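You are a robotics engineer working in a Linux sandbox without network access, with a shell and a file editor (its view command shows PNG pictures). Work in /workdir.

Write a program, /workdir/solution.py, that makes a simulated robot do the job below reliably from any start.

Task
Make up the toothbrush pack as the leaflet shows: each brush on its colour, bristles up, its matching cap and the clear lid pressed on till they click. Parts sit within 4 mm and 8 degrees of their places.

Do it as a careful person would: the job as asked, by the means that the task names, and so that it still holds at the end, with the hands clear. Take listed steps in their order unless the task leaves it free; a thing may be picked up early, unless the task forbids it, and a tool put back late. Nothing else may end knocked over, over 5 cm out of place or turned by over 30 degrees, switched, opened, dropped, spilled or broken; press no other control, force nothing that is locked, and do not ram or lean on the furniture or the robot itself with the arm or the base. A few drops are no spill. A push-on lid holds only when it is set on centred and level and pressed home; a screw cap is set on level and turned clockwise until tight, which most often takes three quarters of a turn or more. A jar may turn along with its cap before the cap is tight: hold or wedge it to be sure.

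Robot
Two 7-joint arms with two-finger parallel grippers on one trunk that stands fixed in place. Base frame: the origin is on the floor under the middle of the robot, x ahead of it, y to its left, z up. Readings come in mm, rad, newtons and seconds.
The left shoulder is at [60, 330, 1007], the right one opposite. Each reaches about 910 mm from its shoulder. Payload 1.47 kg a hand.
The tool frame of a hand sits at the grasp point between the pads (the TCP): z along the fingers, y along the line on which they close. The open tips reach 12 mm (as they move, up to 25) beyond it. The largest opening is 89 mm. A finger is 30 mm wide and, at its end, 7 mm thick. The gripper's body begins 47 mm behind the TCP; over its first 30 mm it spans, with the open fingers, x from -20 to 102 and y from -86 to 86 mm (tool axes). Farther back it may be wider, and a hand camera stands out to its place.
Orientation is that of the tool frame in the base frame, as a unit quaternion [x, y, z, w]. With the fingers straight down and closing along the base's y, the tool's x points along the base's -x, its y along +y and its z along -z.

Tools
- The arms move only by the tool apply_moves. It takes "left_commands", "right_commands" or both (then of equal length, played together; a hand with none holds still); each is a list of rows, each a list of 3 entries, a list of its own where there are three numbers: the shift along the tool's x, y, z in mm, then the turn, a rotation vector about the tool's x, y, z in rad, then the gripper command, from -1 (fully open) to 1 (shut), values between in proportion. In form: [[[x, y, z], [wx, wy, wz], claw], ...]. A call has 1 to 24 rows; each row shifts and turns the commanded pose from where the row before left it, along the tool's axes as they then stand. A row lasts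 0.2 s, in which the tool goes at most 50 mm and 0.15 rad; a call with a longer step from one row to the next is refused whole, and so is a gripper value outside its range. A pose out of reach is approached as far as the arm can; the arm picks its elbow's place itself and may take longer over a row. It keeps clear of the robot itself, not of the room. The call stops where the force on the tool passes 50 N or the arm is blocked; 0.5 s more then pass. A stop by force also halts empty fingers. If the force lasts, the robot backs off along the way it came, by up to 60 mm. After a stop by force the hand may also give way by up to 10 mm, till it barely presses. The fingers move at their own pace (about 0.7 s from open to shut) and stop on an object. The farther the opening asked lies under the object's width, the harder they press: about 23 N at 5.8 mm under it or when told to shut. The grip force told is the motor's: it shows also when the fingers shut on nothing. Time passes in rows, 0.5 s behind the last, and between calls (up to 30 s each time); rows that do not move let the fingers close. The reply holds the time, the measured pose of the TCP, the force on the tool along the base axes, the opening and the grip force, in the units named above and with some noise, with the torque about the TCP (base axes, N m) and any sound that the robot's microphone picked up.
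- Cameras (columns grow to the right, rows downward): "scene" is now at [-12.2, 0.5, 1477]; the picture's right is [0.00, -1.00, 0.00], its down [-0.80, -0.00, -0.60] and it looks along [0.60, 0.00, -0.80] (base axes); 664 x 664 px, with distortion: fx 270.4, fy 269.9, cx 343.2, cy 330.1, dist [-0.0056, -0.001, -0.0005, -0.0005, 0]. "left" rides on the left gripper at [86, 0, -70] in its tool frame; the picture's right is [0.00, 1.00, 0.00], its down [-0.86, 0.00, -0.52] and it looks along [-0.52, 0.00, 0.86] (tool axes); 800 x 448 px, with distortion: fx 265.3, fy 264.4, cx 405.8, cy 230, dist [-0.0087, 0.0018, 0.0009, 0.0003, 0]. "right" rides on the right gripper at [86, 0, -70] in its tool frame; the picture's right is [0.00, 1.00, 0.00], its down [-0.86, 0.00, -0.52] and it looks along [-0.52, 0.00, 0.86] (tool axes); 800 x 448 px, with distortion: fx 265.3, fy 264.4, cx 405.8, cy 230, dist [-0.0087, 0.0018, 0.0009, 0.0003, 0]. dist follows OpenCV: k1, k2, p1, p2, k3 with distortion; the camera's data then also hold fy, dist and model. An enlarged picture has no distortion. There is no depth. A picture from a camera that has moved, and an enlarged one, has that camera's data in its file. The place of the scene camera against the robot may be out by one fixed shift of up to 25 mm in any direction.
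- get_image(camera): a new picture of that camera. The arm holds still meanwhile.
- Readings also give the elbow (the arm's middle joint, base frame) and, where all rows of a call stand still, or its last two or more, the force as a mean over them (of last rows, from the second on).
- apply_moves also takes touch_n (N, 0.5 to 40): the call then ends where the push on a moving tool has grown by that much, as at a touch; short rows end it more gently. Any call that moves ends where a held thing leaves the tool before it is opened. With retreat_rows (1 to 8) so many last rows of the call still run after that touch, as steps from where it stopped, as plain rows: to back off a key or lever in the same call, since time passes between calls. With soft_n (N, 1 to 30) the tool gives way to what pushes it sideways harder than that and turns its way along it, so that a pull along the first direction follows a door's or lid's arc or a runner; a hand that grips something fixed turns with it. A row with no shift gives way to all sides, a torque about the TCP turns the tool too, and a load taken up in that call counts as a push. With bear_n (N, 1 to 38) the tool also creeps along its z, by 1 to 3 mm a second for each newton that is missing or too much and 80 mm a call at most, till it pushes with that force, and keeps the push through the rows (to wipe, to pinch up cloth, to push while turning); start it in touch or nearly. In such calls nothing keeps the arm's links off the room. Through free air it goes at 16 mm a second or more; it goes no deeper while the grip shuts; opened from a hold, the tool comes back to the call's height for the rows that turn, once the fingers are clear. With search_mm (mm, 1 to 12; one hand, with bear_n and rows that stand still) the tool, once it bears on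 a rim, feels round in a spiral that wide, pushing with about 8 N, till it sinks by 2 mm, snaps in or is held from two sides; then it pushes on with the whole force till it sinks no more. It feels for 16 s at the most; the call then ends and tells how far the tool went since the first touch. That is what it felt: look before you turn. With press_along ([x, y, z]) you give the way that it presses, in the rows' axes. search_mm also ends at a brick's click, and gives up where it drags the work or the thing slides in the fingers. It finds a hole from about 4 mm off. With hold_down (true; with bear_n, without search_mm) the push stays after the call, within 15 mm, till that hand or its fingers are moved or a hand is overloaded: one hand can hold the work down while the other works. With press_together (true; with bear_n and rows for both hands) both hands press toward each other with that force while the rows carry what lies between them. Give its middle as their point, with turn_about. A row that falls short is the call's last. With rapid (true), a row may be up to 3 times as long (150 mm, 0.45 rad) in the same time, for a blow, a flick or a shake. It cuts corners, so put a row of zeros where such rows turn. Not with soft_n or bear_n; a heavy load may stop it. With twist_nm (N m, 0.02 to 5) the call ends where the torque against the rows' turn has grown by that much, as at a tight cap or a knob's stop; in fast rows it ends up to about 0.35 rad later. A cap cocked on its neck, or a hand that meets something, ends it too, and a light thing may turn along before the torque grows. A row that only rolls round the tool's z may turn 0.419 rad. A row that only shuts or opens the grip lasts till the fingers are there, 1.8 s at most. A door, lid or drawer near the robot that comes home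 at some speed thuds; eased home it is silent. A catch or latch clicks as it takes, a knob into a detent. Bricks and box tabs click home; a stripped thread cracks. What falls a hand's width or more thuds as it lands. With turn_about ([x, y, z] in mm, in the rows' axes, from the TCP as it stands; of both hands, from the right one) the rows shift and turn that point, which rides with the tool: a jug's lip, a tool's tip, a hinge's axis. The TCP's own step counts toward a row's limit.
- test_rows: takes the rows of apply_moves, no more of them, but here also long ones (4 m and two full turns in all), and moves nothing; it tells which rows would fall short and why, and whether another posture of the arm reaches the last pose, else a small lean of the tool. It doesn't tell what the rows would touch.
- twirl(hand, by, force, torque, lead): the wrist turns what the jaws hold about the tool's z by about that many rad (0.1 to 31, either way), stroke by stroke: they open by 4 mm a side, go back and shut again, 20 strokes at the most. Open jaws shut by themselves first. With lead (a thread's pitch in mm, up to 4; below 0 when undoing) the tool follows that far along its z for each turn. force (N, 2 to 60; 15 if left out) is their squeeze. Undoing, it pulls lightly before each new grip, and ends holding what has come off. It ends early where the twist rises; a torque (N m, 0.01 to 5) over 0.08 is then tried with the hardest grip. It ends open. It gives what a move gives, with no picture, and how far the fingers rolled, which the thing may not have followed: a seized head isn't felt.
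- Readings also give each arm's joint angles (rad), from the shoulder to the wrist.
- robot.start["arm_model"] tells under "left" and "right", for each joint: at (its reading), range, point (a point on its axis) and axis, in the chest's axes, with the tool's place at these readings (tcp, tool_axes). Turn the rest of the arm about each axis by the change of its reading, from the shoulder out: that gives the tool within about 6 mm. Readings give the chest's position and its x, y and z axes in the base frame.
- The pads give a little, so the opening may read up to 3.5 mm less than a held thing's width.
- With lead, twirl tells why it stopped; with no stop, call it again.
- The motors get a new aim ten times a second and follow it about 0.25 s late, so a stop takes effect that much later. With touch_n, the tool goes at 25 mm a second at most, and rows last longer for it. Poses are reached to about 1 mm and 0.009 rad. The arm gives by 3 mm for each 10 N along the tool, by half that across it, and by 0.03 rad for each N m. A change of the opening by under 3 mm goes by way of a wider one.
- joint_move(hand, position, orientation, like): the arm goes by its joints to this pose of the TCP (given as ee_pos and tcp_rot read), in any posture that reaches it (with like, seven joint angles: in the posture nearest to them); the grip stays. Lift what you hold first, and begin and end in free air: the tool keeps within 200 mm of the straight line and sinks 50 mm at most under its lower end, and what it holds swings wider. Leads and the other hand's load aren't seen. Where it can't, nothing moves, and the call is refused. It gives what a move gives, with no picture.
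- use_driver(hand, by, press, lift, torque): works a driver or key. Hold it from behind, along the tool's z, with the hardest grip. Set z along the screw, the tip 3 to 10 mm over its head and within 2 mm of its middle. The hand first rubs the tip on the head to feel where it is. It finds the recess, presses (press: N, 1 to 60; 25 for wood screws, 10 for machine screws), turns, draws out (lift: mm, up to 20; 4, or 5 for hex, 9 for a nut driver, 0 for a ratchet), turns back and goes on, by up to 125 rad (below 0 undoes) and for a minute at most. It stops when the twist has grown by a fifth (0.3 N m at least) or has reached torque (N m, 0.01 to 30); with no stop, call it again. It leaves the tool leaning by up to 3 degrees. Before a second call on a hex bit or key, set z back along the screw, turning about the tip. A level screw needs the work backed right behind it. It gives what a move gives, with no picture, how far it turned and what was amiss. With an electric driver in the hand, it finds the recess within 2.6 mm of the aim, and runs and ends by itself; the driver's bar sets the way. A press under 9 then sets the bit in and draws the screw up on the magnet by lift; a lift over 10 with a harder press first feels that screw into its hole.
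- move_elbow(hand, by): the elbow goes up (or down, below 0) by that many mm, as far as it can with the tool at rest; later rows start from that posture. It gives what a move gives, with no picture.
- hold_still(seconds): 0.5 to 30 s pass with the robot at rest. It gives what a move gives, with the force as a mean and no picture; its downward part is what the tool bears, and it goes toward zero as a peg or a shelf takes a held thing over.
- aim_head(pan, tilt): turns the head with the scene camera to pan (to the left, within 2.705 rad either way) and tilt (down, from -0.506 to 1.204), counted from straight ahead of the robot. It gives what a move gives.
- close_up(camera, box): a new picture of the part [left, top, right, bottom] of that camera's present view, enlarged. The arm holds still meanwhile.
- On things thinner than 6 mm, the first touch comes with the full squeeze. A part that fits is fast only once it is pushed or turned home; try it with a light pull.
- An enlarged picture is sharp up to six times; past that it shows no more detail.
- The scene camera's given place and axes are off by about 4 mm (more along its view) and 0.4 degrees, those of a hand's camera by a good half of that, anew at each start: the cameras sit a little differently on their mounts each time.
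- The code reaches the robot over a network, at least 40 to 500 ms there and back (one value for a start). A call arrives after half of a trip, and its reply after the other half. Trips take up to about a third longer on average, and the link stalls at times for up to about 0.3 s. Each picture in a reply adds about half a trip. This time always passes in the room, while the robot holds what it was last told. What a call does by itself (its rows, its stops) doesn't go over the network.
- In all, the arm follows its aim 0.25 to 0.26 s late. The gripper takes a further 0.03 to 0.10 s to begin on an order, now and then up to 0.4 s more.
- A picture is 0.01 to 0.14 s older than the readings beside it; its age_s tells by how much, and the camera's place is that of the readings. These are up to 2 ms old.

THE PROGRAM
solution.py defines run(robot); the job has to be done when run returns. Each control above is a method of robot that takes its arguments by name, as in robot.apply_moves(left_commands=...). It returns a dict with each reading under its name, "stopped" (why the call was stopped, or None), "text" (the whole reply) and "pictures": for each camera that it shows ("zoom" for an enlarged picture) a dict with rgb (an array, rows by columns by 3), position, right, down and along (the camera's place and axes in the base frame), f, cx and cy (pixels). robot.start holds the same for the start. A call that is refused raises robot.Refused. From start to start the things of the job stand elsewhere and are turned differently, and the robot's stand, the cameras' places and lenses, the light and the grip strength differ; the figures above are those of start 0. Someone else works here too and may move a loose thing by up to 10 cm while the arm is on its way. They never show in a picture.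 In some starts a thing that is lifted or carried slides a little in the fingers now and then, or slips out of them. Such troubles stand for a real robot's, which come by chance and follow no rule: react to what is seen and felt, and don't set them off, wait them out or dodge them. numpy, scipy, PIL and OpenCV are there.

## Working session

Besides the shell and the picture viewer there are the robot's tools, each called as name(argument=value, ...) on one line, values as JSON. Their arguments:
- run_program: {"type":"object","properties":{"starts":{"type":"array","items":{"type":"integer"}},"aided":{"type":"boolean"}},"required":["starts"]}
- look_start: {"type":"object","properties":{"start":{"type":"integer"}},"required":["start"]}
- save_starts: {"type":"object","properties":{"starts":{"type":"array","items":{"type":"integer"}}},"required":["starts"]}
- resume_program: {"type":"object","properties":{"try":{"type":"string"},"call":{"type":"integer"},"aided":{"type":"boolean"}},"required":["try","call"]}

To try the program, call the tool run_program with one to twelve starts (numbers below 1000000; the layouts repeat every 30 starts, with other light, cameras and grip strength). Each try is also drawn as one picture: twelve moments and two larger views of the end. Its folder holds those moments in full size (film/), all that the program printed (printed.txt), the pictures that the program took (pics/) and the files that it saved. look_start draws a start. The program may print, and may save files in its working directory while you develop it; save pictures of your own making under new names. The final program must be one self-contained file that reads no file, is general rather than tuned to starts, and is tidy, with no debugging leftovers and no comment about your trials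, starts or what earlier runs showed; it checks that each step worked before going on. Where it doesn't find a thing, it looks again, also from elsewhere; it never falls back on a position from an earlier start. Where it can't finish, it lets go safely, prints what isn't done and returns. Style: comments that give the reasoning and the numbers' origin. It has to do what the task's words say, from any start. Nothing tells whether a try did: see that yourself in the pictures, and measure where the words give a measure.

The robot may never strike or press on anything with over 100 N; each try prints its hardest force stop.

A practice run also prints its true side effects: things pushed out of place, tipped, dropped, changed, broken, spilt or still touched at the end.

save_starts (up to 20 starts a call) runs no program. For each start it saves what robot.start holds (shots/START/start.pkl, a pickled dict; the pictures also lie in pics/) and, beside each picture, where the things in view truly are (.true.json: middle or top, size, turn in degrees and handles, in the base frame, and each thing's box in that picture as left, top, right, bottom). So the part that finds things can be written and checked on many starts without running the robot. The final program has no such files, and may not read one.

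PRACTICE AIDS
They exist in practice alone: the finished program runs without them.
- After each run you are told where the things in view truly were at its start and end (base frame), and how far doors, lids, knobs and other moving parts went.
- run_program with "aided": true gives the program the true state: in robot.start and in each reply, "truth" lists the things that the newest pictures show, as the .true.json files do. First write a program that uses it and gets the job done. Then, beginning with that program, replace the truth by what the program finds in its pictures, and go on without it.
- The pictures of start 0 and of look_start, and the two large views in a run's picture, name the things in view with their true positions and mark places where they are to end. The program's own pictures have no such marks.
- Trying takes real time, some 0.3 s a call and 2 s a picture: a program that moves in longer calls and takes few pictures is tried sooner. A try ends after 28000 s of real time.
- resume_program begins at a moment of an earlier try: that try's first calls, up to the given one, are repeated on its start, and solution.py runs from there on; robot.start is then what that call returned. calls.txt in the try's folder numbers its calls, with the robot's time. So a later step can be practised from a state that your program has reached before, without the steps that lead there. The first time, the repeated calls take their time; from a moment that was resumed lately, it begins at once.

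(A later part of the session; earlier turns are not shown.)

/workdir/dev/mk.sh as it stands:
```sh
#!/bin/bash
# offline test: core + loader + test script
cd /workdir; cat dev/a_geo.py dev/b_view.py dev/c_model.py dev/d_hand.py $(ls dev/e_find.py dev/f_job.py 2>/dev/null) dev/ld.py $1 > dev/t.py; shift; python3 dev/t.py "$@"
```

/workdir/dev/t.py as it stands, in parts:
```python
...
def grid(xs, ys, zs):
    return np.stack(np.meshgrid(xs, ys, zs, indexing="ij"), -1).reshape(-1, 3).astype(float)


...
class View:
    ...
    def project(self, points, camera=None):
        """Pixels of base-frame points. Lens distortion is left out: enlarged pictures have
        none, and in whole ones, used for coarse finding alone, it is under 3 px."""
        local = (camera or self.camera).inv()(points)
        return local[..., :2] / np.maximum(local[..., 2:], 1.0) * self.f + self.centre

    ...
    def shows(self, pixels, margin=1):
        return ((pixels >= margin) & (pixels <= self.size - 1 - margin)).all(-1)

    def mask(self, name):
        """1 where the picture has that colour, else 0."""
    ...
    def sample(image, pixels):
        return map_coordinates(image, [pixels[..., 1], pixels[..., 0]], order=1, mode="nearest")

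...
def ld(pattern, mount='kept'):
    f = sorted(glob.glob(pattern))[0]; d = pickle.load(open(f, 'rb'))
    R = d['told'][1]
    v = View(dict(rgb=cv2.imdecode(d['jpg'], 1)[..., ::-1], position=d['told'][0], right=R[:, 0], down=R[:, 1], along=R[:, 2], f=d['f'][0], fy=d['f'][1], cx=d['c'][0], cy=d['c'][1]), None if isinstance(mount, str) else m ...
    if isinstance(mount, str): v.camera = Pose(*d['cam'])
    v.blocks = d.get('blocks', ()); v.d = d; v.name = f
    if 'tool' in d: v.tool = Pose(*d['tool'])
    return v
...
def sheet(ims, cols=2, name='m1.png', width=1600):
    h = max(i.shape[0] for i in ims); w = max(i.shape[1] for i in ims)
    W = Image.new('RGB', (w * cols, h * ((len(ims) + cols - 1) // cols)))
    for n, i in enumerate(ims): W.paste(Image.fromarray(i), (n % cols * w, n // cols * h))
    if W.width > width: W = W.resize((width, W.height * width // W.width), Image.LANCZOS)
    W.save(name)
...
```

run_program(starts=[10,11,12,13,14,15,16,17,18,19], aided=true)

```text
start 10: the program ran to its end; ended at 11 s after 6 calls; force stops 0; side effects: none; picture: runs/019_start10/film.png
truly, at the start (base frame, mm): toothbrush pack base middle [709.0, 73.0, 750.0], turned -135.0 degrees; blue toothbrush middle [708.0, 365.0, 763.0], turned 179.0 degrees; pink toothbrush middle [608.0, 367.0, 763.0], turned 179.0 degrees; green toothbrush middle [758.0, 363.0, 763.0], turned 179.0 degrees; orange toothbrush middle [658.0, 366.0, 763.0], turned 179.0 degrees; blue brush cap middle [658.0, -117.0, 754.0], turned 180.0 degrees; pink brush cap middle [758.0, -117.0, 754.0], turned 180.0 degrees; green brush cap middle [608.0, -117.0, 754.0], turned 180.0 degrees; orange brush cap middle [708.0, -117.0, 754.0], turned 180.0 degrees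; pack lid middle [683.0, -234.0, 769.0], turned 0.0 degrees; cap tray middle [683.0, -197.0, 747.0], turned -90.0 degrees
truly, at the end (base frame, mm): toothbrush pack base middle [709.0, 73.0, 750.0], turned -135.0 degrees; blue toothbrush middle [708.0, 365.0, 763.0], turned 179.0 degrees; pink toothbrush middle [608.0, 367.0, 763.0], turned 179.0 degrees; green toothbrush middle [758.0, 363.0, 763.0], turned 179.0 degrees; orange toothbrush middle [658.0, 366.0, 763.0], turned 179.0 degrees; blue brush cap middle [658.0, -117.0, 754.0], turned 180.0 degrees; pink brush cap middle [758.0, -117.0, 754.0], turned 180.0 degrees; green brush cap middle [608.0, -117.0, 754.0], turned 180.0 degrees; orange brush cap middle [708.0, -117.0, 754.0], turned 180.0 degrees; pack lid middle [683.0, -234.0, 769.0], turned 0.0 degrees; cap tray middle [683.0, -197.0, 747.0], turned -90.0 degrees; toothbrush tray middle [683.0, 364.0, 747.0], turned -91.0 degrees; toothbrush pack leaflet middle [983.0, 78.0, 873.0], turned -90.0 degrees

start 11: the program ran to its end; ended at 14 s after 6 calls; force stops 0; side effects: none; picture: runs/019_start11/film.png
truly, at the start (base frame, mm): toothbrush pack base middle [644.0, 28.0, 750.0], turned -7.0 degrees; blue toothbrush middle [690.0, 287.0, 763.0], turned 166.0 degrees; pink toothbrush middle [593.0, 311.0, 763.0], turned 166.0 degrees; green toothbrush middle [738.0, 276.0, 763.0], turned 166.0 degrees; orange toothbrush middle [641.0, 299.0, 763.0], turned 166.0 degrees; blue brush cap middle [658.0, -217.0, 754.0], turned 180.0 degrees; pink brush cap middle [758.0, -217.0, 754.0], turned 180.0 degrees; green brush cap middle [608.0, -217.0, 754.0], turned 180.0 degrees; orange brush cap middle [708.0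, -217.0, 754.0], turned 180.0 degrees; pack lid middle [683.0, -334.0, 769.0], turned 0.0 degrees; toothbrush tray middle [665.0, 292.0, 747.0], turned -104.0 degrees
truly, at the end (base frame, mm): toothbrush pack base middle [644.0, 28.0, 750.0], turned -7.0 degrees; blue toothbrush middle [690.0, 287.0, 763.0], turned 166.0 degrees; pink toothbrush middle [593.0, 311.0, 763.0], turned 166.0 degrees; green toothbrush middle [738.0, 276.0, 763.0], turned 166.0 degrees; orange toothbrush middle [641.0, 299.0, 763.0], turned 166.0 degrees; blue brush cap middle [658.0, -217.0, 754.0], turned 180.0 degrees; pink brush cap middle [758.0, -217.0, 754.0], turned 180.0 degrees; green brush cap middle [608.0, -217.0, 754.0], turned 180.0 degrees; orange brush cap middle [708.0, -217.0, 754.0], turned 180.0 degrees; pack lid middle [683.0, -334.0, 769.0], turned 0.0 degrees; toothbrush tray middle [665.0, 292.0, 747.0], turned -104.0 degrees; cap tray middle [683.0, -297.0, 747.0], turned -90.0 degrees; toothbrush pack leaflet middle [983.0, -22.0, 873.0], turned -90.0 degrees

start 12: the program ran to its end; ended at 15 s after 6 calls; force stops 0; side effects: none; picture: runs/019_start12/film.png
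truly, at the start (base frame, mm): toothbrush pack base middle [687.0, 17.0, 750.0], turned 6.0 degrees; blue toothbrush middle [712.0, 346.0, 763.0], turned -176.0 degrees; pink toothbrush middle [612.0, 340.0, 763.0], turned -176.0 degrees; green toothbrush middle [762.0, 349.0, 763.0], turned -176.0 degrees; orange toothbrush middle [662.0, 343.0, 763.0], turned -176.0 degrees; blue brush cap middle [658.0, -167.0, 754.0], turned 180.0 degrees; pink brush cap middle [758.0, -167.0, 754.0], turned 180.0 degrees; green brush cap middle [608.0, -167.0, 754.0], turned 180.0 degrees; orange brush cap middle [708.0, -167.0, 754.0], turned 180.0 degrees; pack lid middle [683.0, -284.0, 769.0], turned 0.0 degrees; toothbrush tray middle [687.0, 343.0, 747.0], turned -86.0 degrees
truly, at the end (base frame, mm): toothbrush pack base middle [687.0, 17.0, 750.0], turned 6.0 degrees; blue toothbrush middle [712.0, 346.0, 763.0], turned -176.0 degrees; pink toothbrush middle [612.0, 340.0, 763.0], turned -176.0 degrees; green toothbrush middle [762.0, 349.0, 763.0], turned -176.0 degrees; orange toothbrush middle [662.0, 343.0, 763.0], turned -176.0 degrees; blue brush cap middle [658.0, -167.0, 754.0], turned 180.0 degrees; pink brush cap middle [758.0, -167.0, 754.0], turned 180.0 degrees; green brush cap middle [608.0, -167.0, 754.0], turned 180.0 degrees; orange brush cap middle [708.0, -167.0, 754.0], turned 180.0 degrees; pack lid middle [683.0, -284.0, 769.0], turned 0.0 degrees; cap tray middle [683.0, -247.0, 747.0], turned -90.0 degrees; toothbrush tray middle [687.0, 343.0, 747.0], turned -86.0 degrees; toothbrush pack leaflet middle [975.0, -44.0, 873.0], turned -89.0 degrees

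start 13: the program ran to its end; ended at 15 s after 6 calls; force stops 0; side effects: none; picture: runs/019_start13/film.png
truly, at the start (base frame, mm): toothbrush pack base middle [611.0, 39.0, 750.0], turned 25.0 degrees; blue toothbrush middle [712.0, 299.0, 763.0], turned 174.0 degrees; pink toothbrush middle [612.0, 308.0, 763.0], turned 174.0 degrees; green toothbrush middle [762.0, 294.0, 763.0], turned 174.0 degrees; orange toothbrush middle [662.0, 304.0, 763.0], turned 174.0 degrees; blue brush cap middle [658.0, -167.0, 754.0], turned 180.0 degrees; pink brush cap middle [758.0, -167.0, 754.0], turned 180.0 degrees; green brush cap middle [608.0, -167.0, 754.0], turned 180.0 degrees; orange brush cap middle [708.0, -167.0, 754.0], turned 180.0 degrees; pack lid middle [683.0, -284.0, 769.0], turned 0.0 degrees; toothbrush tray middle [687.0, 300.0, 747.0], turned -96.0 degrees
truly, at the end (base frame, mm): toothbrush pack base middle [611.0, 39.0, 750.0], turned 25.0 degrees; blue toothbrush middle [712.0, 299.0, 763.0], turned 174.0 degrees; pink toothbrush middle [612.0, 308.0, 763.0], turned 174.0 degrees; green toothbrush middle [762.0, 294.0, 763.0], turned 174.0 degrees; orange toothbrush middle [662.0, 304.0, 763.0], turned 174.0 degrees; blue brush cap middle [658.0, -167.0, 754.0], turned 180.0 degrees; pink brush cap middle [758.0, -167.0, 754.0], turned 180.0 degrees; green brush cap middle [608.0, -167.0, 754.0], turned 180.0 degrees; orange brush cap middle [708.0, -167.0, 754.0], turned 180.0 degrees; pack lid middle [683.0, -284.0, 769.0], turned 0.0 degrees; cap tray middle [683.0, -247.0, 747.0], turned -90.0 degrees; toothbrush tray middle [687.0, 300.0, 747.0], turned -96.0 degrees; toothbrush pack leaflet middle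 [971.0, 77.0, 873.0], turned -85.0 degrees

start 14: the program ran to its end; ended at 14 s after 6 calls; force stops 0; side effects: none; picture: runs/019_start14/film.png
truly, at the start (base frame, mm): toothbrush pack base middle [689.0, 49.0, 750.0], turned -178.0 degrees; blue toothbrush middle [753.0, 321.0, 763.0], turned -177.0 degrees; pink toothbrush middle [653.0, 315.0, 763.0], turned -177.0 degrees; green toothbrush middle [803.0, 324.0, 763.0], turned -177.0 degrees; orange toothbrush middle [703.0, 318.0, 763.0], turned -177.0 degrees; blue brush cap middle [708.0, -167.0, 754.0], turned 180.0 degrees; pink brush cap middle [808.0, -167.0, 754.0], turned 180.0 degrees; green brush cap middle [658.0, -167.0, 754.0], turned 180.0 degrees; orange brush cap middle [758.0, -167.0, 754.0], turned 180.0 degrees; pack lid middle [733.0, -284.0, 769.0], turned 0.0 degrees; cap tray middle [733.0, -247.0, 747.0], turned -90.0 degrees
truly, at the end (base frame, mm): toothbrush pack base middle [689.0, 49.0, 750.0], turned -178.0 degrees; blue toothbrush middle [753.0, 321.0, 763.0], turned -177.0 degrees; pink toothbrush middle [653.0, 315.0, 763.0], turned -177.0 degrees; green toothbrush middle [803.0, 324.0, 763.0], turned -177.0 degrees; orange toothbrush middle [703.0, 318.0, 763.0], turned -177.0 degrees; blue brush cap middle [708.0, -167.0, 754.0], turned 180.0 degrees; pink brush cap middle [808.0, -167.0, 754.0], turned 180.0 degrees; green brush cap middle [658.0, -167.0, 754.0], turned 180.0 degrees; orange brush cap middle [758.0, -167.0, 754.0], turned 180.0 degrees; pack lid middle [733.0, -284.0, 769.0], turned 0.0 degrees; cap tray middle [733.0, -247.0, 747.0], turned -90.0 degrees; toothbrush tray middle [728.0, 318.0, 747.0], turned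 -87.0 degrees; toothbrush pack leaflet middle [1006.0, 159.0, 873.0], turned -98.0 degrees

start 15: the program ran to its end; ended at 15 s after 6 calls; force stops 0; side effects: none; picture: runs/019_start15/film.png
truly, at the start (base frame, mm): toothbrush pack base middle [620.0, 110.0, 750.0], turned 78.0 degrees; blue toothbrush middle [709.0, 402.0, 763.0], turned -177.0 degrees; pink toothbrush middle [609.0, 397.0, 763.0], turned -177.0 degrees; green toothbrush middle [759.0, 405.0, 763.0], turned -177.0 degrees; orange toothbrush middle [659.0, 400.0, 763.0], turned -177.0 degrees; blue brush cap middle [659.0, -114.0, 754.0], turned 172.0 degrees; pink brush cap middle [758.0, -129.0, 754.0], turned 172.0 degrees; green brush cap middle [610.0, -107.0, 754.0], turned 172.0 degrees; orange brush cap middle [709.0, -121.0, 754.0], turned 172.0 degrees; pack lid middle [667.0, -234.0, 769.0], turned -8.0 degrees; toothbrush tray middle [684.0, 399.0, 747.0], turned -87.0 degrees
truly, at the end (base frame, mm): toothbrush pack base middle [620.0, 110.0, 750.0], turned 78.0 degrees; blue toothbrush middle [709.0, 402.0, 763.0], turned -177.0 degrees; pink toothbrush middle [609.0, 397.0, 763.0], turned -177.0 degrees; green toothbrush middle [759.0, 405.0, 763.0], turned -177.0 degrees; orange toothbrush middle [659.0, 400.0, 763.0], turned -177.0 degrees; blue brush cap middle [659.0, -114.0, 754.0], turned 172.0 degrees; pink brush cap middle [758.0, -129.0, 754.0], turned 172.0 degrees; green brush cap middle [610.0, -107.0, 754.0], turned 172.0 degrees; orange brush cap middle [709.0, -121.0, 754.0], turned 172.0 degrees; pack lid middle [667.0, -234.0, 769.0], turned -8.0 degrees; cap tray middle [672.0, -197.0, 747.0], turned -98.0 degrees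; toothbrush pack leaflet middle [983.0, 158.0, 873.0], turned -93.0 degrees; toothbrush tray middle [684.0, 399.0, 747.0], turned -87.0 degrees

start 16: the program ran to its end; ended at 13 s after 6 calls; force stops 0; side effects: none; picture: runs/019_start16/film.png
truly, at the start (base frame, mm): toothbrush pack base middle [701.0, -20.0, 750.0], turned -85.0 degrees; blue toothbrush middle [710.0, 250.0, 763.0], turned 168.0 degrees; pink toothbrush middle [613.0, 271.0, 763.0], turned 168.0 degrees; green toothbrush middle [759.0, 240.0, 763.0], turned 168.0 degrees; orange toothbrush middle [661.0, 261.0, 763.0], turned 168.0 degrees; blue brush cap middle [658.0, -217.0, 754.0], turned 180.0 degrees; pink brush cap middle [758.0, -217.0, 754.0], turned 180.0 degrees; green brush cap middle [608.0, -217.0, 754.0], turned 180.0 degrees; orange brush cap middle [708.0, -217.0, 754.0], turned 180.0 degrees; pack lid middle [683.0, -334.0, 769.0], turned 0.0 degrees; cap tray middle [683.0, -297.0, 747.0], turned -90.0 degrees; toothbrush tray middle [686.0, 254.0, 747.0], turned -102.0 degrees
truly, at the end (base frame, mm): toothbrush pack base middle [701.0, -20.0, 750.0], turned -85.0 degrees; blue toothbrush middle [710.0, 250.0, 763.0], turned 168.0 degrees; pink toothbrush middle [613.0, 271.0, 763.0], turned 168.0 degrees; green toothbrush middle [759.0, 240.0, 763.0], turned 168.0 degrees; orange toothbrush middle [661.0, 261.0, 763.0], turned 168.0 degrees; blue brush cap middle [658.0, -217.0, 754.0], turned 180.0 degrees; pink brush cap middle [758.0, -217.0, 754.0], turned 180.0 degrees; green brush cap middle [608.0, -217.0, 754.0], turned 180.0 degrees; orange brush cap middle [708.0, -217.0, 754.0], turned 180.0 degrees; pack lid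 middle [683.0, -334.0, 769.0], turned 0.0 degrees; toothbrush tray middle [686.0, 254.0, 747.0], turned -102.0 degrees; cap tray middle [683.0, -297.0, 747.0], turned -90.0 degrees; toothbrush pack leaflet middle [979.0, -106.0, 873.0], turned -87.0 degrees

start 17: the program ran to its end; ended at 19 s after 6 calls; force stops 0; side effects: none; picture: runs/019_start17/film.png
truly, at the start (base frame, mm): toothbrush pack base middle [694.0, -50.0, 750.0], turned 114.0 degrees; blue toothbrush middle [728.0, 229.0, 763.0], turned -179.0 degrees; pink toothbrush middle [628.0, 228.0, 763.0], turned -179.0 degrees; green toothbrush middle [778.0, 230.0, 763.0], turned -179.0 degrees; orange toothbrush middle [678.0, 229.0, 763.0], turned -179.0 degrees; blue brush cap middle [708.0, -267.0, 754.0], turned 180.0 degrees; pink brush cap middle [808.0, -267.0, 754.0], turned 180.0 degrees; green brush cap middle [658.0, -267.0, 754.0], turned 180.0 degrees; orange brush cap middle [758.0, -267.0, 754.0], turned 180.0 degrees; pack lid middle [733.0, -384.0, 769.0], turned 0.0 degrees
truly, at the end (base frame, mm): toothbrush pack base middle [694.0, -50.0, 750.0], turned 114.0 degrees; blue toothbrush middle [728.0, 229.0, 763.0], turned -179.0 degrees; pink toothbrush middle [628.0, 228.0, 763.0], turned -179.0 degrees; green toothbrush middle [778.0, 230.0, 763.0], turned -179.0 degrees; orange toothbrush middle [678.0, 229.0, 763.0], turned -179.0 degrees; blue brush cap middle [708.0, -267.0, 754.0], turned 180.0 degrees; pink brush cap middle [808.0, -267.0, 754.0], turned 180.0 degrees; green brush cap middle [658.0, -267.0, 754.0], turned 180.0 degrees; orange brush cap middle [758.0, -267.0, 754.0], turned 180.0 degrees; pack lid middle [733.0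, -384.0, 769.0], turned 0.0 degrees; toothbrush tray middle [704.0, 228.0, 747.0], turned -89.0 degrees; cap tray middle [733.0, -347.0, 747.0], turned -90.0 degrees; toothbrush pack leaflet middle [1031.0, -156.0, 873.0], turned -92.0 degrees

start 18: the program ran to its end; ended at 12 s after 6 calls; force stops 0; side effects: none; picture: runs/019_start18/film.png
truly, at the start (base frame, mm): toothbrush pack base middle [694.0, -30.0, 750.0], turned 71.0 degrees; blue toothbrush middle [719.0, 286.0, 763.0], turned 169.0 degrees; pink toothbrush middle [620.0, 305.0, 763.0], turned 169.0 degrees; green toothbrush middle [768.0, 277.0, 763.0], turned 169.0 degrees; orange toothbrush middle [669.0, 296.0, 763.0], turned 169.0 degrees; blue brush cap middle [658.0, -217.0, 754.0], turned 180.0 degrees; pink brush cap middle [758.0, -217.0, 754.0], turned 180.0 degrees; green brush cap middle [608.0, -217.0, 754.0], turned 180.0 degrees; orange brush cap middle [708.0, -217.0, 754.0], turned 180.0 degrees; pack lid middle [683.0, -334.0, 769.0], turned 0.0 degrees; toothbrush tray middle [694.0, 290.0, 747.0], turned -101.0 degrees; cap tray middle [683.0, -297.0, 747.0], turned -90.0 degrees
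truly, at the end (base frame, mm): toothbrush pack base middle [694.0, -30.0, 750.0], turned 71.0 degrees; blue toothbrush middle [719.0, 286.0, 763.0], turned 169.0 degrees; pink toothbrush middle [620.0, 305.0, 763.0], turned 169.0 degrees; green toothbrush middle [768.0, 277.0, 763.0], turned 169.0 degrees; orange toothbrush middle [669.0, 296.0, 763.0], turned 169.0 degrees; blue brush cap middle [658.0, -217.0, 754.0], turned 180.0 degrees; pink brush cap middle [758.0, -217.0, 754.0], turned 180.0 degrees; green brush cap middle [608.0, -217.0, 754.0], turned 180.0 degrees; orange brush cap middle [708.0, -217.0, 754.0], turned 180.0 degrees; pack lid middle [683.0, -334.0, 769.0], turned 0.0 degrees; toothbrush tray middle [694.0, 290.0, 747.0], turned -101.0 degrees; cap tray middle [683.0, -297.0, 747.0], turned -90.0 degrees; toothbrush pack leaflet middle [987.0, -78.0, 873.0], turned -98.0 degrees

start 19: the program ran to its end; ended at 11 s after 6 calls; force stops 0; side effects: none; picture: runs/019_start19/film.png
truly, at the start (base frame, mm): toothbrush pack base middle [637.0, -19.0, 750.0], turned -180.0 degrees; blue toothbrush middle [706.0, 295.0, 763.0], turned 166.0 degrees; pink toothbrush middle [609.0, 319.0, 763.0], turned 166.0 degrees; green toothbrush middle [754.0, 282.0, 763.0], turned 166.0 degrees; orange toothbrush middle [657.0, 307.0, 763.0], turned 166.0 degrees; blue brush cap middle [658.0, -217.0, 754.0], turned 180.0 degrees; pink brush cap middle [758.0, -217.0, 754.0], turned 180.0 degrees; green brush cap middle [608.0, -217.0, 754.0], turned 180.0 degrees; orange brush cap middle [708.0, -217.0, 754.0], turned 180.0 degrees; pack lid middle [683.0, -334.0, 769.0], turned 0.0 degrees; cap tray middle [683.0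, -297.0, 747.0], turned -90.0 degrees; toothbrush tray middle [681.0, 299.0, 747.0], turned -104.0 degrees
truly, at the end (base frame, mm): toothbrush pack base middle [637.0, -19.0, 750.0], turned -180.0 degrees; blue toothbrush middle [706.0, 295.0, 763.0], turned 166.0 degrees; pink toothbrush middle [609.0, 319.0, 763.0], turned 166.0 degrees; green toothbrush middle [754.0, 282.0, 763.0], turned 166.0 degrees; orange toothbrush middle [657.0, 307.0, 763.0], turned 166.0 degrees; blue brush cap middle [658.0, -217.0, 754.0], turned 180.0 degrees; pink brush cap middle [758.0, -217.0, 754.0], turned 180.0 degrees; green brush cap middle [608.0, -217.0, 754.0], turned 180.0 degrees; orange brush cap middle [708.0, -217.0, 754.0], turned 180.0 degrees; pack lid middle [683.0, -334.0, 769.0], turned 0.0 degrees; cap tray middle [683.0, -297.0, 747.0], turned -90.0 degrees; toothbrush tray middle [681.0, 299.0, 747.0], turned -104.0 degrees; toothbrush pack leaflet middle [965.0, -3.0, 873.0], turned -92.0 degrees
```

```bash
cd /workdir && ls runs | tail -5 && cat > dev/m6.py <<'EOF'
def chart(views, height, fn):
    pts = grid(np.arange(940, 440, -2.), np.arange(560, -560, -2.), [height])
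    acc = 0; n = 0
    for v in views:
        px = v.project(pts); seen = v.shows(px) & (v.sample(v.mask('finger'), px) < 0.01)
        acc = acc + fn(v, px) * seen[:, None]; n = n + seen[:, None]
    return (acc / np.maximum(n, 1)).reshape(250, 560, -1)
ims = []
for d in sorted(glob.glob('runs/019_*'))[:5] + sorted(glob.glob('runs/018_*'))[3:6]:
    vs = [ld(d + '/*survey' + s + '.pkl') for s in ('left', 'right')]
    ims.append(chart(vs, 744, lambda v, px: np.stack([v.sample(v.smooth[..., c], px) for c in range(3)], -1)).astype(np.uint8))
    def warm(v, px):
        r, g, b = np.moveaxis(v.smooth, -1, 0)
        return np.clip(128 + 300 * v.sample((r - b) / (r + b + 8), px), 0, 255)[:, None] * np.ones(3)
    ims.append(cv2.applyColorMap(chart(vs, 744, warm).astype(np.uint8), cv2.COLORMAP_TURBO)[..., ::-1])
sheet(ims, 4, width=2000)
print(vs[0].d['dist'], [t['name'] for t in vs[0].d['truth']])
EOF
bash dev/mk.sh dev/m6.py
```

```text
019_start15
019_start16
019_start17
019_start18
019_start19
[-0.01  0.    0.    0.    0.  ] ['toothbrush pack base', 'blue toothbrush', 'pink toothbrush', 'green toothbrush', 'orange toothbrush', 'blue brush cap', 'pink brush cap', 'green brush cap', 'orange brush cap', 'pack lid', 'toothbrush tray', 'cap tray', 'toothbrush pack leaflet']
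```

View /workdir/m1.png

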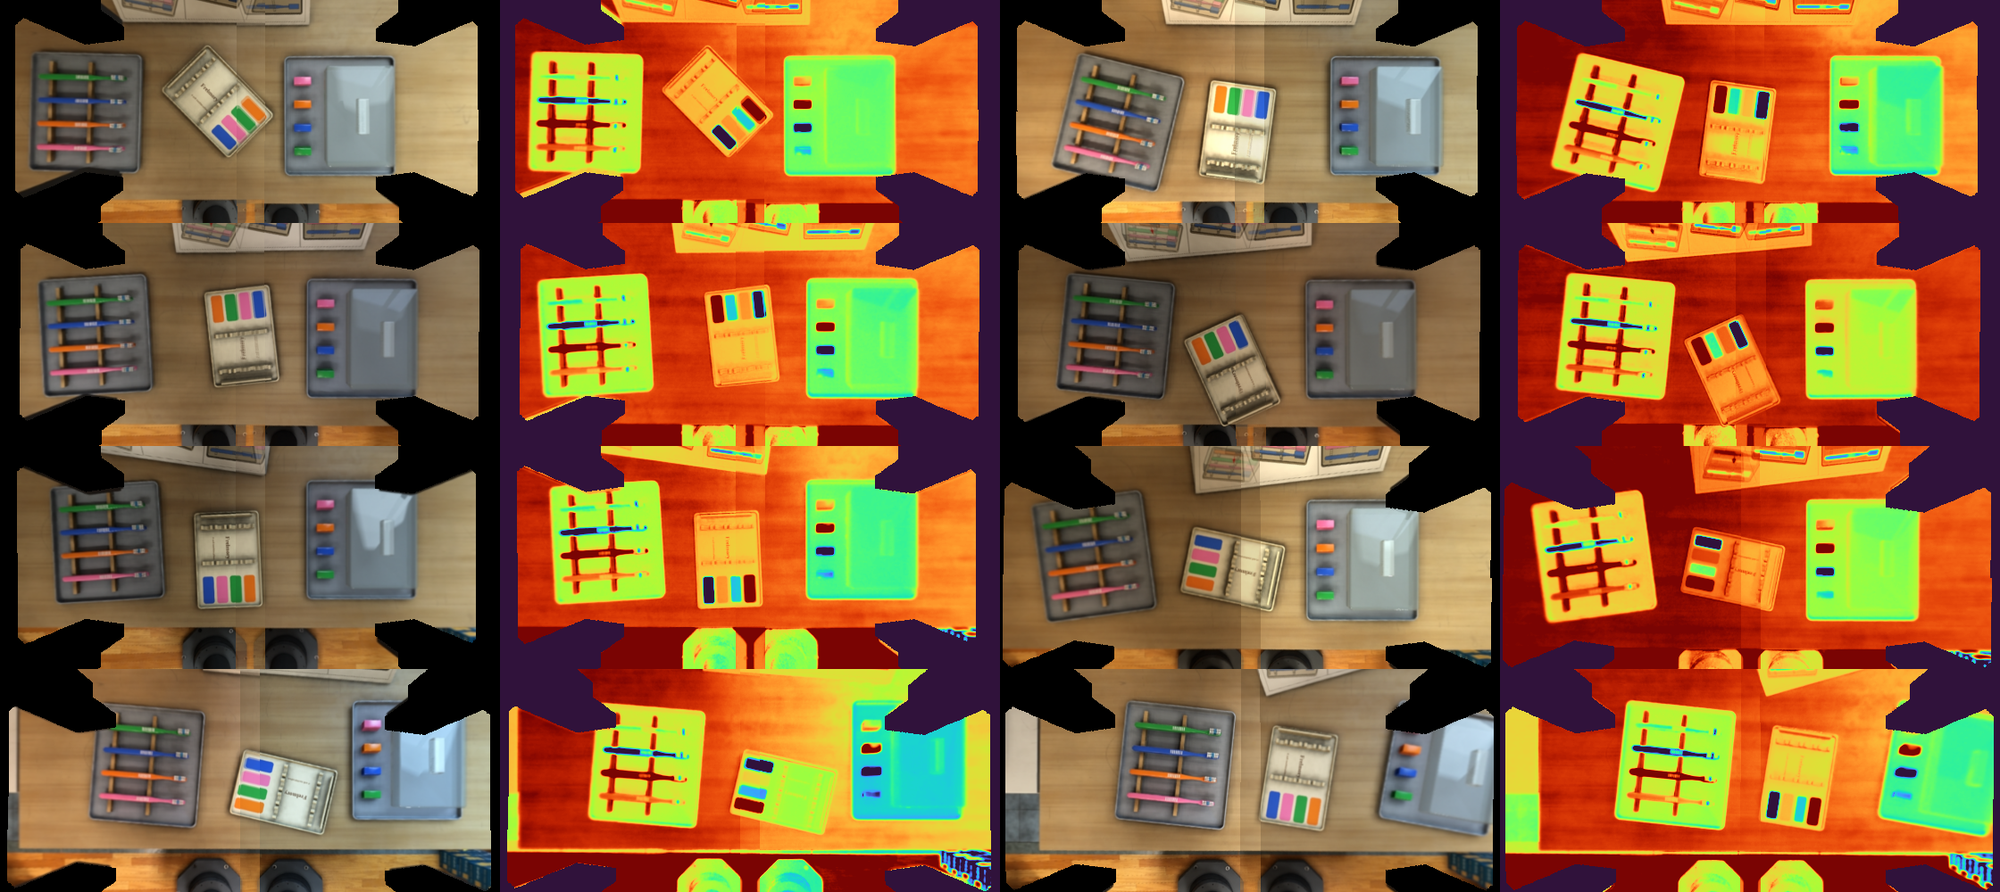

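```bash
cd /workdir && ls dev && cat dev/a_geo.py dev/b_view.py
```

```text
a_geo.py
b_view.py
c_model.py
cal21R.npy
col.py
d_hand.py
dbg.py
e1.py
e2.py
e3.py
kin.py
ld.py
lib0.py
m1.py
m2.py
m2b.py
m3.py
m4.py
m5.py
m6.py
mk.sh
mont.py
t.py
t1.py
tools.py
import cv2
import numpy as np
from scipy.ndimage import map_coordinates, uniform_filter1d
from scipy.spatial.transform import Rotation

# ---------------------------------------------------------------- geometry (mm, rad)

X, Y, Z = np.eye(3)


def turn(vector):
    return Rotation.from_rotvec(vector).as_matrix()


def turn_vector(matrix):
    return Rotation.from_matrix(matrix).as_rotvec()


def wrap(angle):
    return (angle + np.pi) % (2 * np.pi) - np.pi


def unit(vectors):
    return vectors / np.maximum(np.linalg.norm(vectors, axis=-1, keepdims=True), 1e-9)


class Pose:
    """A rigid frame. `a @ b` chains two frames, `a(points)` carries points out of frame a."""

    def __init__(self, p=(0, 0, 0), R=None):
        self.p = np.array(p, float)
        self.R = np.eye(3) if R is None else np.array(R, float)

    @staticmethod
    def flat(p, yaw):
        return Pose(p, turn(yaw * Z))

    def __matmul__(self, other):
        return Pose(self(other.p), self.R @ other.R)

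    def __call__(self, points):
        return np.asarray(points, float) @ self.R.T + self.p

    def inv(self):
        return Pose(-self.p @ self.R, self.R.T)

    def shifted(self, shift):
        """Moved along the outer frame's axes."""
        return Pose(self.p + shift, self.R)

    def nudged(self, six):
        """Shifted along and turned about its own axes."""
        return self @ Pose(six[:3], turn(six[3:]))

    def six(self):
        return np.r_[self.p, turn_vector(self.R)]

    def distance(self, other):
        """(mm, rad) between two frames."""
        six = (self.inv() @ other).six()
        return np.linalg.norm(six[:3]), np.linalg.norm(six[3:])

    @property
    def yaw(self):
        return np.arctan2(self.R[1, 0], self.R[0, 0])


def grid(xs, ys, zs):
    return np.stack(np.meshgrid(xs, ys, zs, indexing="ij"), -1).reshape(-1, 3).astype(float)


def corners(half_sizes):
    return grid(*[(-h, h) for h in half_sizes])


# ---------------------------------------------------------------- pictures

# Middle hue and its half range in degrees, and the least saturation. Wood has a hue near
# orange but stays under a saturation of 0.62; the trays are bluish but stay under 0.35.
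COLOURS = {"orange": (21, 14, 0.68), "green": (132, 32, 0.40),
           "pink": (338, 26, 0.27), "blue": (222, 16, 0.50)}


class View:
    """A picture with its camera. `mount` corrects how the camera sits on the hand; `blocks` are
    the corners of convex bodies, the gripper's parts, that hide what lies behind them."""

    def __init__(self, picture, mount=None, blocks=()):
        self.rgb = np.ascontiguousarray(picture["rgb"])
        axes = np.array([picture["right"], picture["down"], picture["along"]], float).T
        self.told = Pose(picture["position"], Rotation.from_matrix(axes).as_matrix())
        self.camera = self.told if mount is None else self.told.nudged(mount)
        self.f = np.array([picture["f"], picture.get("fy") or picture["f"]], float)
        self.centre = np.array([picture["cx"], picture["cy"]], float)
        self.size = np.array(self.rgb.shape[1::-1])
        self.smooth = cv2.GaussianBlur(self.rgb.astype(np.float32), (0, 0), 0.7)
        self.hue, self.sat, self.val = cv2.split(cv2.cvtColor(self.smooth, cv2.COLOR_RGB2HSV))
        self.blocks = blocks
        self.masks = {}

    def project(self, points, camera=None):
        """Pixels of base-frame points. Lens distortion is left out: enlarged pictures have
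        none, and in whole ones, used for coarse finding alone, it is under 3 px."""
        local = (camera or self.camera).inv()(points)
        return local[..., :2] / np.maximum(local[..., 2:], 1.0) * self.f + self.centre

    def hit(self, pixels, height):
        """Where the rays through these pixels meet the level plane at that height."""
        flat = (np.asarray(pixels, float) - self.centre) / self.f
        rays = np.concatenate([flat, np.ones_like(flat[..., :1])], -1) @ self.camera.R.T
        return self.camera.p + rays * (height - self.camera.p[2]) / np.minimum(rays[..., 2:], -1e-3)

    def shows(self, pixels, margin=1):
        return ((pixels >= margin) & (pixels <= self.size - 1 - margin)).all(-1)

    def mask(self, name):
        """1 where the picture has that colour, else 0."""
        if name not in self.masks:
            hue, sat, val = self.hue, self.sat, self.val
            if name in COLOURS:
                middle, spread, least = COLOURS[name]
                mask = (abs((hue - middle + 180) % 360 - 180) < spread) & (sat > least) & (sat * val > 14)
            elif name == "vivid":
                mask = sum(self.mask(colour) for colour in COLOURS) > 0
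            elif name == "pale":        # the base's cream, a brush's white ribs and bristles
                mask = (sat < 0.45) & (val > 0.38 * np.percentile(val[::4, ::4], 98)) & (self.mask("vivid") == 0)
            elif name == "finger":
                mask = np.zeros(val.shape, np.uint8)
                for block in self.blocks:
                    cv2.fillConvexPoly(mask, cv2.convexHull(self.project(block).clip(-9999, 9999).astype(np.int32)), 1)
            else:                       # "warm": the wooden table, and the base too
                mask = (hue > 18) & (hue < 80) & (sat > 0.12) & (val > 40) & (self.mask("vivid") == 0)
            self.masks[name] = mask.astype(np.float32)
        return self.masks[name]

    @staticmethod
    def sample(image, pixels):
        return map_coordinates(image, [pixels[..., 1], pixels[..., 0]], order=1, mode="nearest")

    def share(self, name, points):
        """The share of these points that has that colour, of those that are in sight."""
        pixels = self.project(points)
        seen = self.shows(pixels) & (self.sample(self.mask("finger"), pixels) < 0.5)
        return float(self.sample(self.mask(name), pixels)[seen].mean()) if seen.any() else 0.0
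```

```bash
cd /workdir && cat dev/c_model.py
```

```text
# ---------------------------------------------------------------- the parts
# All sizes were measured on enlarged hand-camera pictures. A shape's edges(eye) lists, for an
# eye given in the shape's own frame, groups of (points, outward directions, tangents, the
# colour inside, the colour outside or None for any other).

class Base:
    """The pack's base. Origin: the middle of its printed floor; x runs toward the brush heads."""
    HALF = np.array([107.0, 73.0])
    FLOOR = 4.0                                   # printed floor over the table
    RIM = 5.5                                     # the rim's top over the floor
    SEAT = 9.3                                    # a brush lies this high over the floor
    TEETH = 16.4                                  # top of the clips and of the tail wall
    RIBS = (-72.0, 5.8)                           # x of the two rows of clips
    TAIL_WALL = -97.0
    LANES = 31.0 * np.array([-1.5, -0.5, 0.5, 1.5])
    PATCH_X, PATCH_HALF = 67.3, np.array([30.75, 12.5])

    def __init__(self, order):
        self.order = list(order)                  # the lanes' colours, along y

    def lane(self, colour):
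        return self.LANES[self.order.index(colour)]

    def edges(self, eye):
        a, b = self.PATCH_HALF                    # the corners are rounded over 6 mm
        sides = grid(np.linspace(6 - a, a - 6, 12), (-b, b), [0])
        ends = grid((-a, a), np.linspace(6 - b, b - 6, 8), [0])
        outward = np.vstack([np.sign(sides * Y), np.sign(ends * X)])
        return [(np.vstack([sides, ends]) + [self.PATCH_X, y, 0], outward, np.cross(Z, outward), colour, "pale")
                for colour, y in zip(self.order, self.LANES)]


class Brush:
    """Origin: halfway along it, in the middle of the handle; x toward the head, z the bristles' way."""
    HALF_LENGTH, HALF_WIDTH, HALF_HEIGHT = 92.5, 6.0, 5.0
    # x, half width, half height and the height of the middle of its cross sections
    SECTIONS = np.array([[-92.5, 3.0, 2.6, 0], [-88.5, 5.4, 4.6, 0], [-72, 5.9, 5.0, 0], [16, 6.0, 5.0, 0],
                         [42, 3.1, 2.8, 0], [57, 3.0, 2.6, 0], [66, 5.5, 2.5, -1.5], [87, 5.5, 2.5, -1.5],
                         [92.5, 3.2, 2.0, -1.5]])
    STRIPES, STRIPE_HALF = 1.5 + 3.85 * np.arange(-3, 4), 0.8      # the white ribs on its back
    TUFTS = grid(np.linspace(68, 89, 8), (-3.1, 0, 3.1), [11.0])   # the bristles' tips

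    def __init__(self, colour):
        self.colour = colour

    def rings(self, xs):
        angle = np.linspace(0, 2 * np.pi, 48, endpoint=False)
        # The sections are rounded rectangles: superellipses of the third power.
        c, s = (np.sign(v) * abs(v) ** (2 / 3) for v in (np.cos(angle), np.sin(angle)))
        w, h, m = (np.interp(xs, self.SECTIONS[:, 0], column)[:, None] for column in self.SECTIONS.T[1:])
        return np.stack([xs[:, None] + 0 * c, w * c, m + h * s], -1)

    def edges(self, eye):
        xs = np.arange(-91.0, 65, 2.0)            # farther on the bristles hide the outline
        rays = self.rings(xs) - eye
        across = unit(np.cross(X, -eye))
        bearing = (rays @ across) / (rays @ unit(-eye * (Y + Z)))
        groups = []
        for side in (-1, 1):
            line = self.rings(xs)[np.arange(len(xs)), (side * bearing).argmax(1)]
            groups.append((line, np.tile(side * across, (len(xs), 1)), np.gradient(line, axis=0), self.colour, None))
        tail = self.rings(np.array([-self.HALF_LENGTH]))[0]
        rays = tail - eye
        last = tail[(rays[:, 0] / (rays @ unit(-eye * (Y + Z)))).argmin()]
        tail = last - (last @ across) * across + np.outer(np.linspace(-1, 1, 5), across)
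        groups.append((tail, np.tile(-X, (5, 1)), np.tile(across, (5, 1)), self.colour, None))
        return groups


class Box:
    """A box with rounded edges, about its middle."""

    def __init__(self, half, radius, colour):
        self.half, self.colour = np.array(half, float), colour
        ball = unit(grid(*[np.linspace(0, 1, 4)] * 3)[1:])
        self.cloud = np.vstack([(self.half - radius + radius * ball) * sign for sign in corners((1, 1, 1))])

    def outline(self, eye):
        """The corners of its outline as seen from the eye, in turn."""
        ahead = unit(-eye)
        u = unit(np.cross(ahead, np.eye(3)[abs(ahead).argmin()]))
        rays = self.cloud - eye
        flat = np.c_[rays @ u, rays @ np.cross(ahead, u)] / (rays @ ahead)[:, None]
        return self.cloud[cv2.convexHull(1000 * flat.astype(np.float32), returnPoints=False)[:, 0]]

    def edges(self, eye):
        ring = self.outline(eye)
        points, tangents = [], []
        for a, b in zip(ring, np.roll(ring, -1, 0)):
            count = int(np.linalg.norm(b - a) / (self.half.max() / 18))
            if count >= 4:                        # the straight sides alone
                points.append(a + np.outer((np.arange(count) + 0.5) / count, b - a))
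                tangents.append(np.tile(unit(b - a), (count, 1)))
        points, tangents = np.vstack(points), np.vstack(tangents)
        outward = unit(np.cross(tangents, points - eye))
        outward *= np.sign((outward * points).sum(1))[:, None]
        return [(points, outward, tangents, self.colour, None)]


class Cap(Box):
    """x runs from its open mouth to its closed end, as it sits on a brush; z is its 20 mm side."""
    HALF = np.array([18.0, 8.0, 10.0])

    def __init__(self, colour):
        super().__init__(self.HALF, 2.0, colour)


# ---------------------------------------------------------------- fitting shapes to pictures

def find_edges(view, pose, shape, reach):
    """Looks up to `reach` mm to both sides of the shape's outline for its edges in the picture.
    Gives the shape's points, the pixels found, the edges' normals and how many points were in sight."""
    found, in_sight = [], 0
    for points, outward, tangents, inside, outside in shape.edges(pose.inv()(view.camera.p)):
        pixels = view.project(pose(points))
        along = unit(view.project(pose(points + 0.2 * unit(tangents))) - pixels)
        normals = np.c_[-along[:, 1], along[:, 0]]
        step = ((view.project(pose(points + 0.2 * outward)) - pixels) * normals).sum(1)
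        normals *= np.sign(step)[:, None]
        px_per_mm = np.median(abs(step)) / 0.2
        side = int(np.clip(px_per_mm, 2, 8))      # each side of an edge is judged over about 1 mm
        half = int(np.ceil(reach * px_per_mm)) + side + 3
        offsets = np.arange(-half, half + 1.0)
        lines = pixels[:, None] + offsets[None, :, None] * normals[:, None]
        fingers = view.sample(view.mask("finger"), lines)
        seen = view.shows(pixels, side + 3) & (fingers[:, half - side:half + side + 1].mean(1) < 0.4)
        in_sight += seen.sum()

        def mean(profile, shift):
            return np.roll(uniform_filter1d(profile, side, axis=1, mode="nearest"), shift, 1)

        colours = np.stack([view.sample(view.smooth[..., c], lines) for c in range(3)], -1)
        slope = np.linalg.norm(np.gradient(colours, axis=1), axis=-1)
        own = view.sample(view.mask(inside), lines)
        other = view.sample(view.mask(outside), lines) if outside else (1 - own) * (1 - fingers)
        score = mean(own, side // 2 + 1) * mean(other, -(side // 2 + 1)) * view.shows(lines, side + 2)
        score[:, :side + 2] = score[:, -side - 2:] = 0
        best = (score * (1 - 0.3 * abs(offsets) / half)).argmax(1)
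        rows = np.arange(len(points))
        good = seen & (score[rows, best] > 0.55)
        # The masks' border shifts with shading; the steepest change of colour next to it doesn't.
        peak = (slope * (abs(offsets - offsets[best][:, None]) <= 3)).argmax(1)
        weight = np.maximum(slope - 0.5 * slope[rows, peak][:, None], 0) * (abs(offsets - offsets[peak][:, None]) <= 3)
        at = (weight * offsets).sum(1) / np.maximum(weight.sum(1), 1e-9)
        found.append(np.c_[points, pixels + at[:, None] * normals, normals][good])
    found = np.vstack(found)
    return found[:, :3], found[:, 3:5], found[:, 5:], in_sight


def edge_misses(view, pose, edges, camera=None):
    """How far, in mm across the line of sight, the shape's points lie from the edges found."""
    points, pixels, normals, _ = edges
    camera = camera or view.camera
    placed = pose(points)
    depth = (placed - camera.p) @ camera.R[:, 2]
    return ((view.project(placed, camera) - pixels) * normals).sum(1) * depth / view.f[0]


def robust_solve(misses, values, spreads, tolerance, rounds=3):
    """Gauss-Newton on misses(values), with a prior of these spreads about zero. Misses of
    more than the tolerance count less and less (Cauchy weights)."""
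    spreads = np.asarray(spreads, float)
    for _ in range(rounds):
        now = misses(values)
        slopes = np.stack([(misses(values + 1e-4 * e) - now) / 1e-4 for e in np.eye(len(values))], 1)
        weights = 1 / (tolerance ** 2 + now ** 2) / 4     # neighbouring points err alike
        values = values - np.linalg.solve(slopes.T @ (slopes * weights[:, None]) + np.diag(spreads ** -2),
                                          slopes.T @ (weights * now) + values / spreads ** 2)
    return values


def fit(shape, guess, views, spreads, reach=4.0):
    """Fits the shape's pose to the views. `spreads` tell how unsure the guess is along and about
    its own axes. Gives the pose and the share of the outline in sight that lies on edges."""
    six = np.zeros(6)
    while True:
        edges = [find_edges(view, guess.nudged(six), shape, reach) for view in views]
        if sum(len(e[0]) for e in edges) < 12:
            return guess, 0.0

        def misses(values):
            pose = guess.nudged(values)
            return np.concatenate([edge_misses(view, pose, e) for view, e in zip(views, edges)])

        six = robust_solve(misses, six, spreads, max(0.15, reach / 4))
        if reach < 0.7:
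            return guess.nudged(six), (abs(misses(six)) < 0.5).sum() / sum(e[3] for e in edges)
        reach *= 0.6


def calibrate(base, guess, views):
    """Finds how a hand's camera really sits, from views of the resting base out of several
    directions. Gives the mount's correction, the base's pose and each view's middle miss in mm."""
    # The mount is told to about 2 mm and 0.22 degrees; the base lies level; each reading
    # of the camera's place has a noise of its own of about 0.1 mm.
    spreads = [2, 2, 3] + [0.004] * 3 + [10, 10, 10, 0.002, 0.002, 0.1] + [0.12] * 3 * len(views)
    values = np.zeros(len(spreads))

    def cameras(values):
        return [view.told.nudged(values[:6]).shifted(noise) for view, noise in zip(views, values[12:].reshape(-1, 3))]

    def each(values):
        pose = guess.nudged(values[6:12])
        return [edge_misses(view, pose, e, camera) for view, e, camera in zip(views, edges, cameras(values))]

    # Each view is first fitted by itself, so that its edges are the right ones.
    edges = [find_edges(view, fit(base, guess, [view], [6, 6, 6, 0.01, 0.01, 0.05], 6)[0], base, 0.8) for view in views]
    for tolerance in (2, 0.5, 0.15):
        values = robust_solve(lambda v: np.concatenate(each(v)), values, spreads, tolerance)
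    values[12:] = 0
    errors = [np.median(abs(m)) if len(m) > 40 else np.inf for m in each(values)]
    return values[:6], guess.nudged(values[6:12]), errors
```

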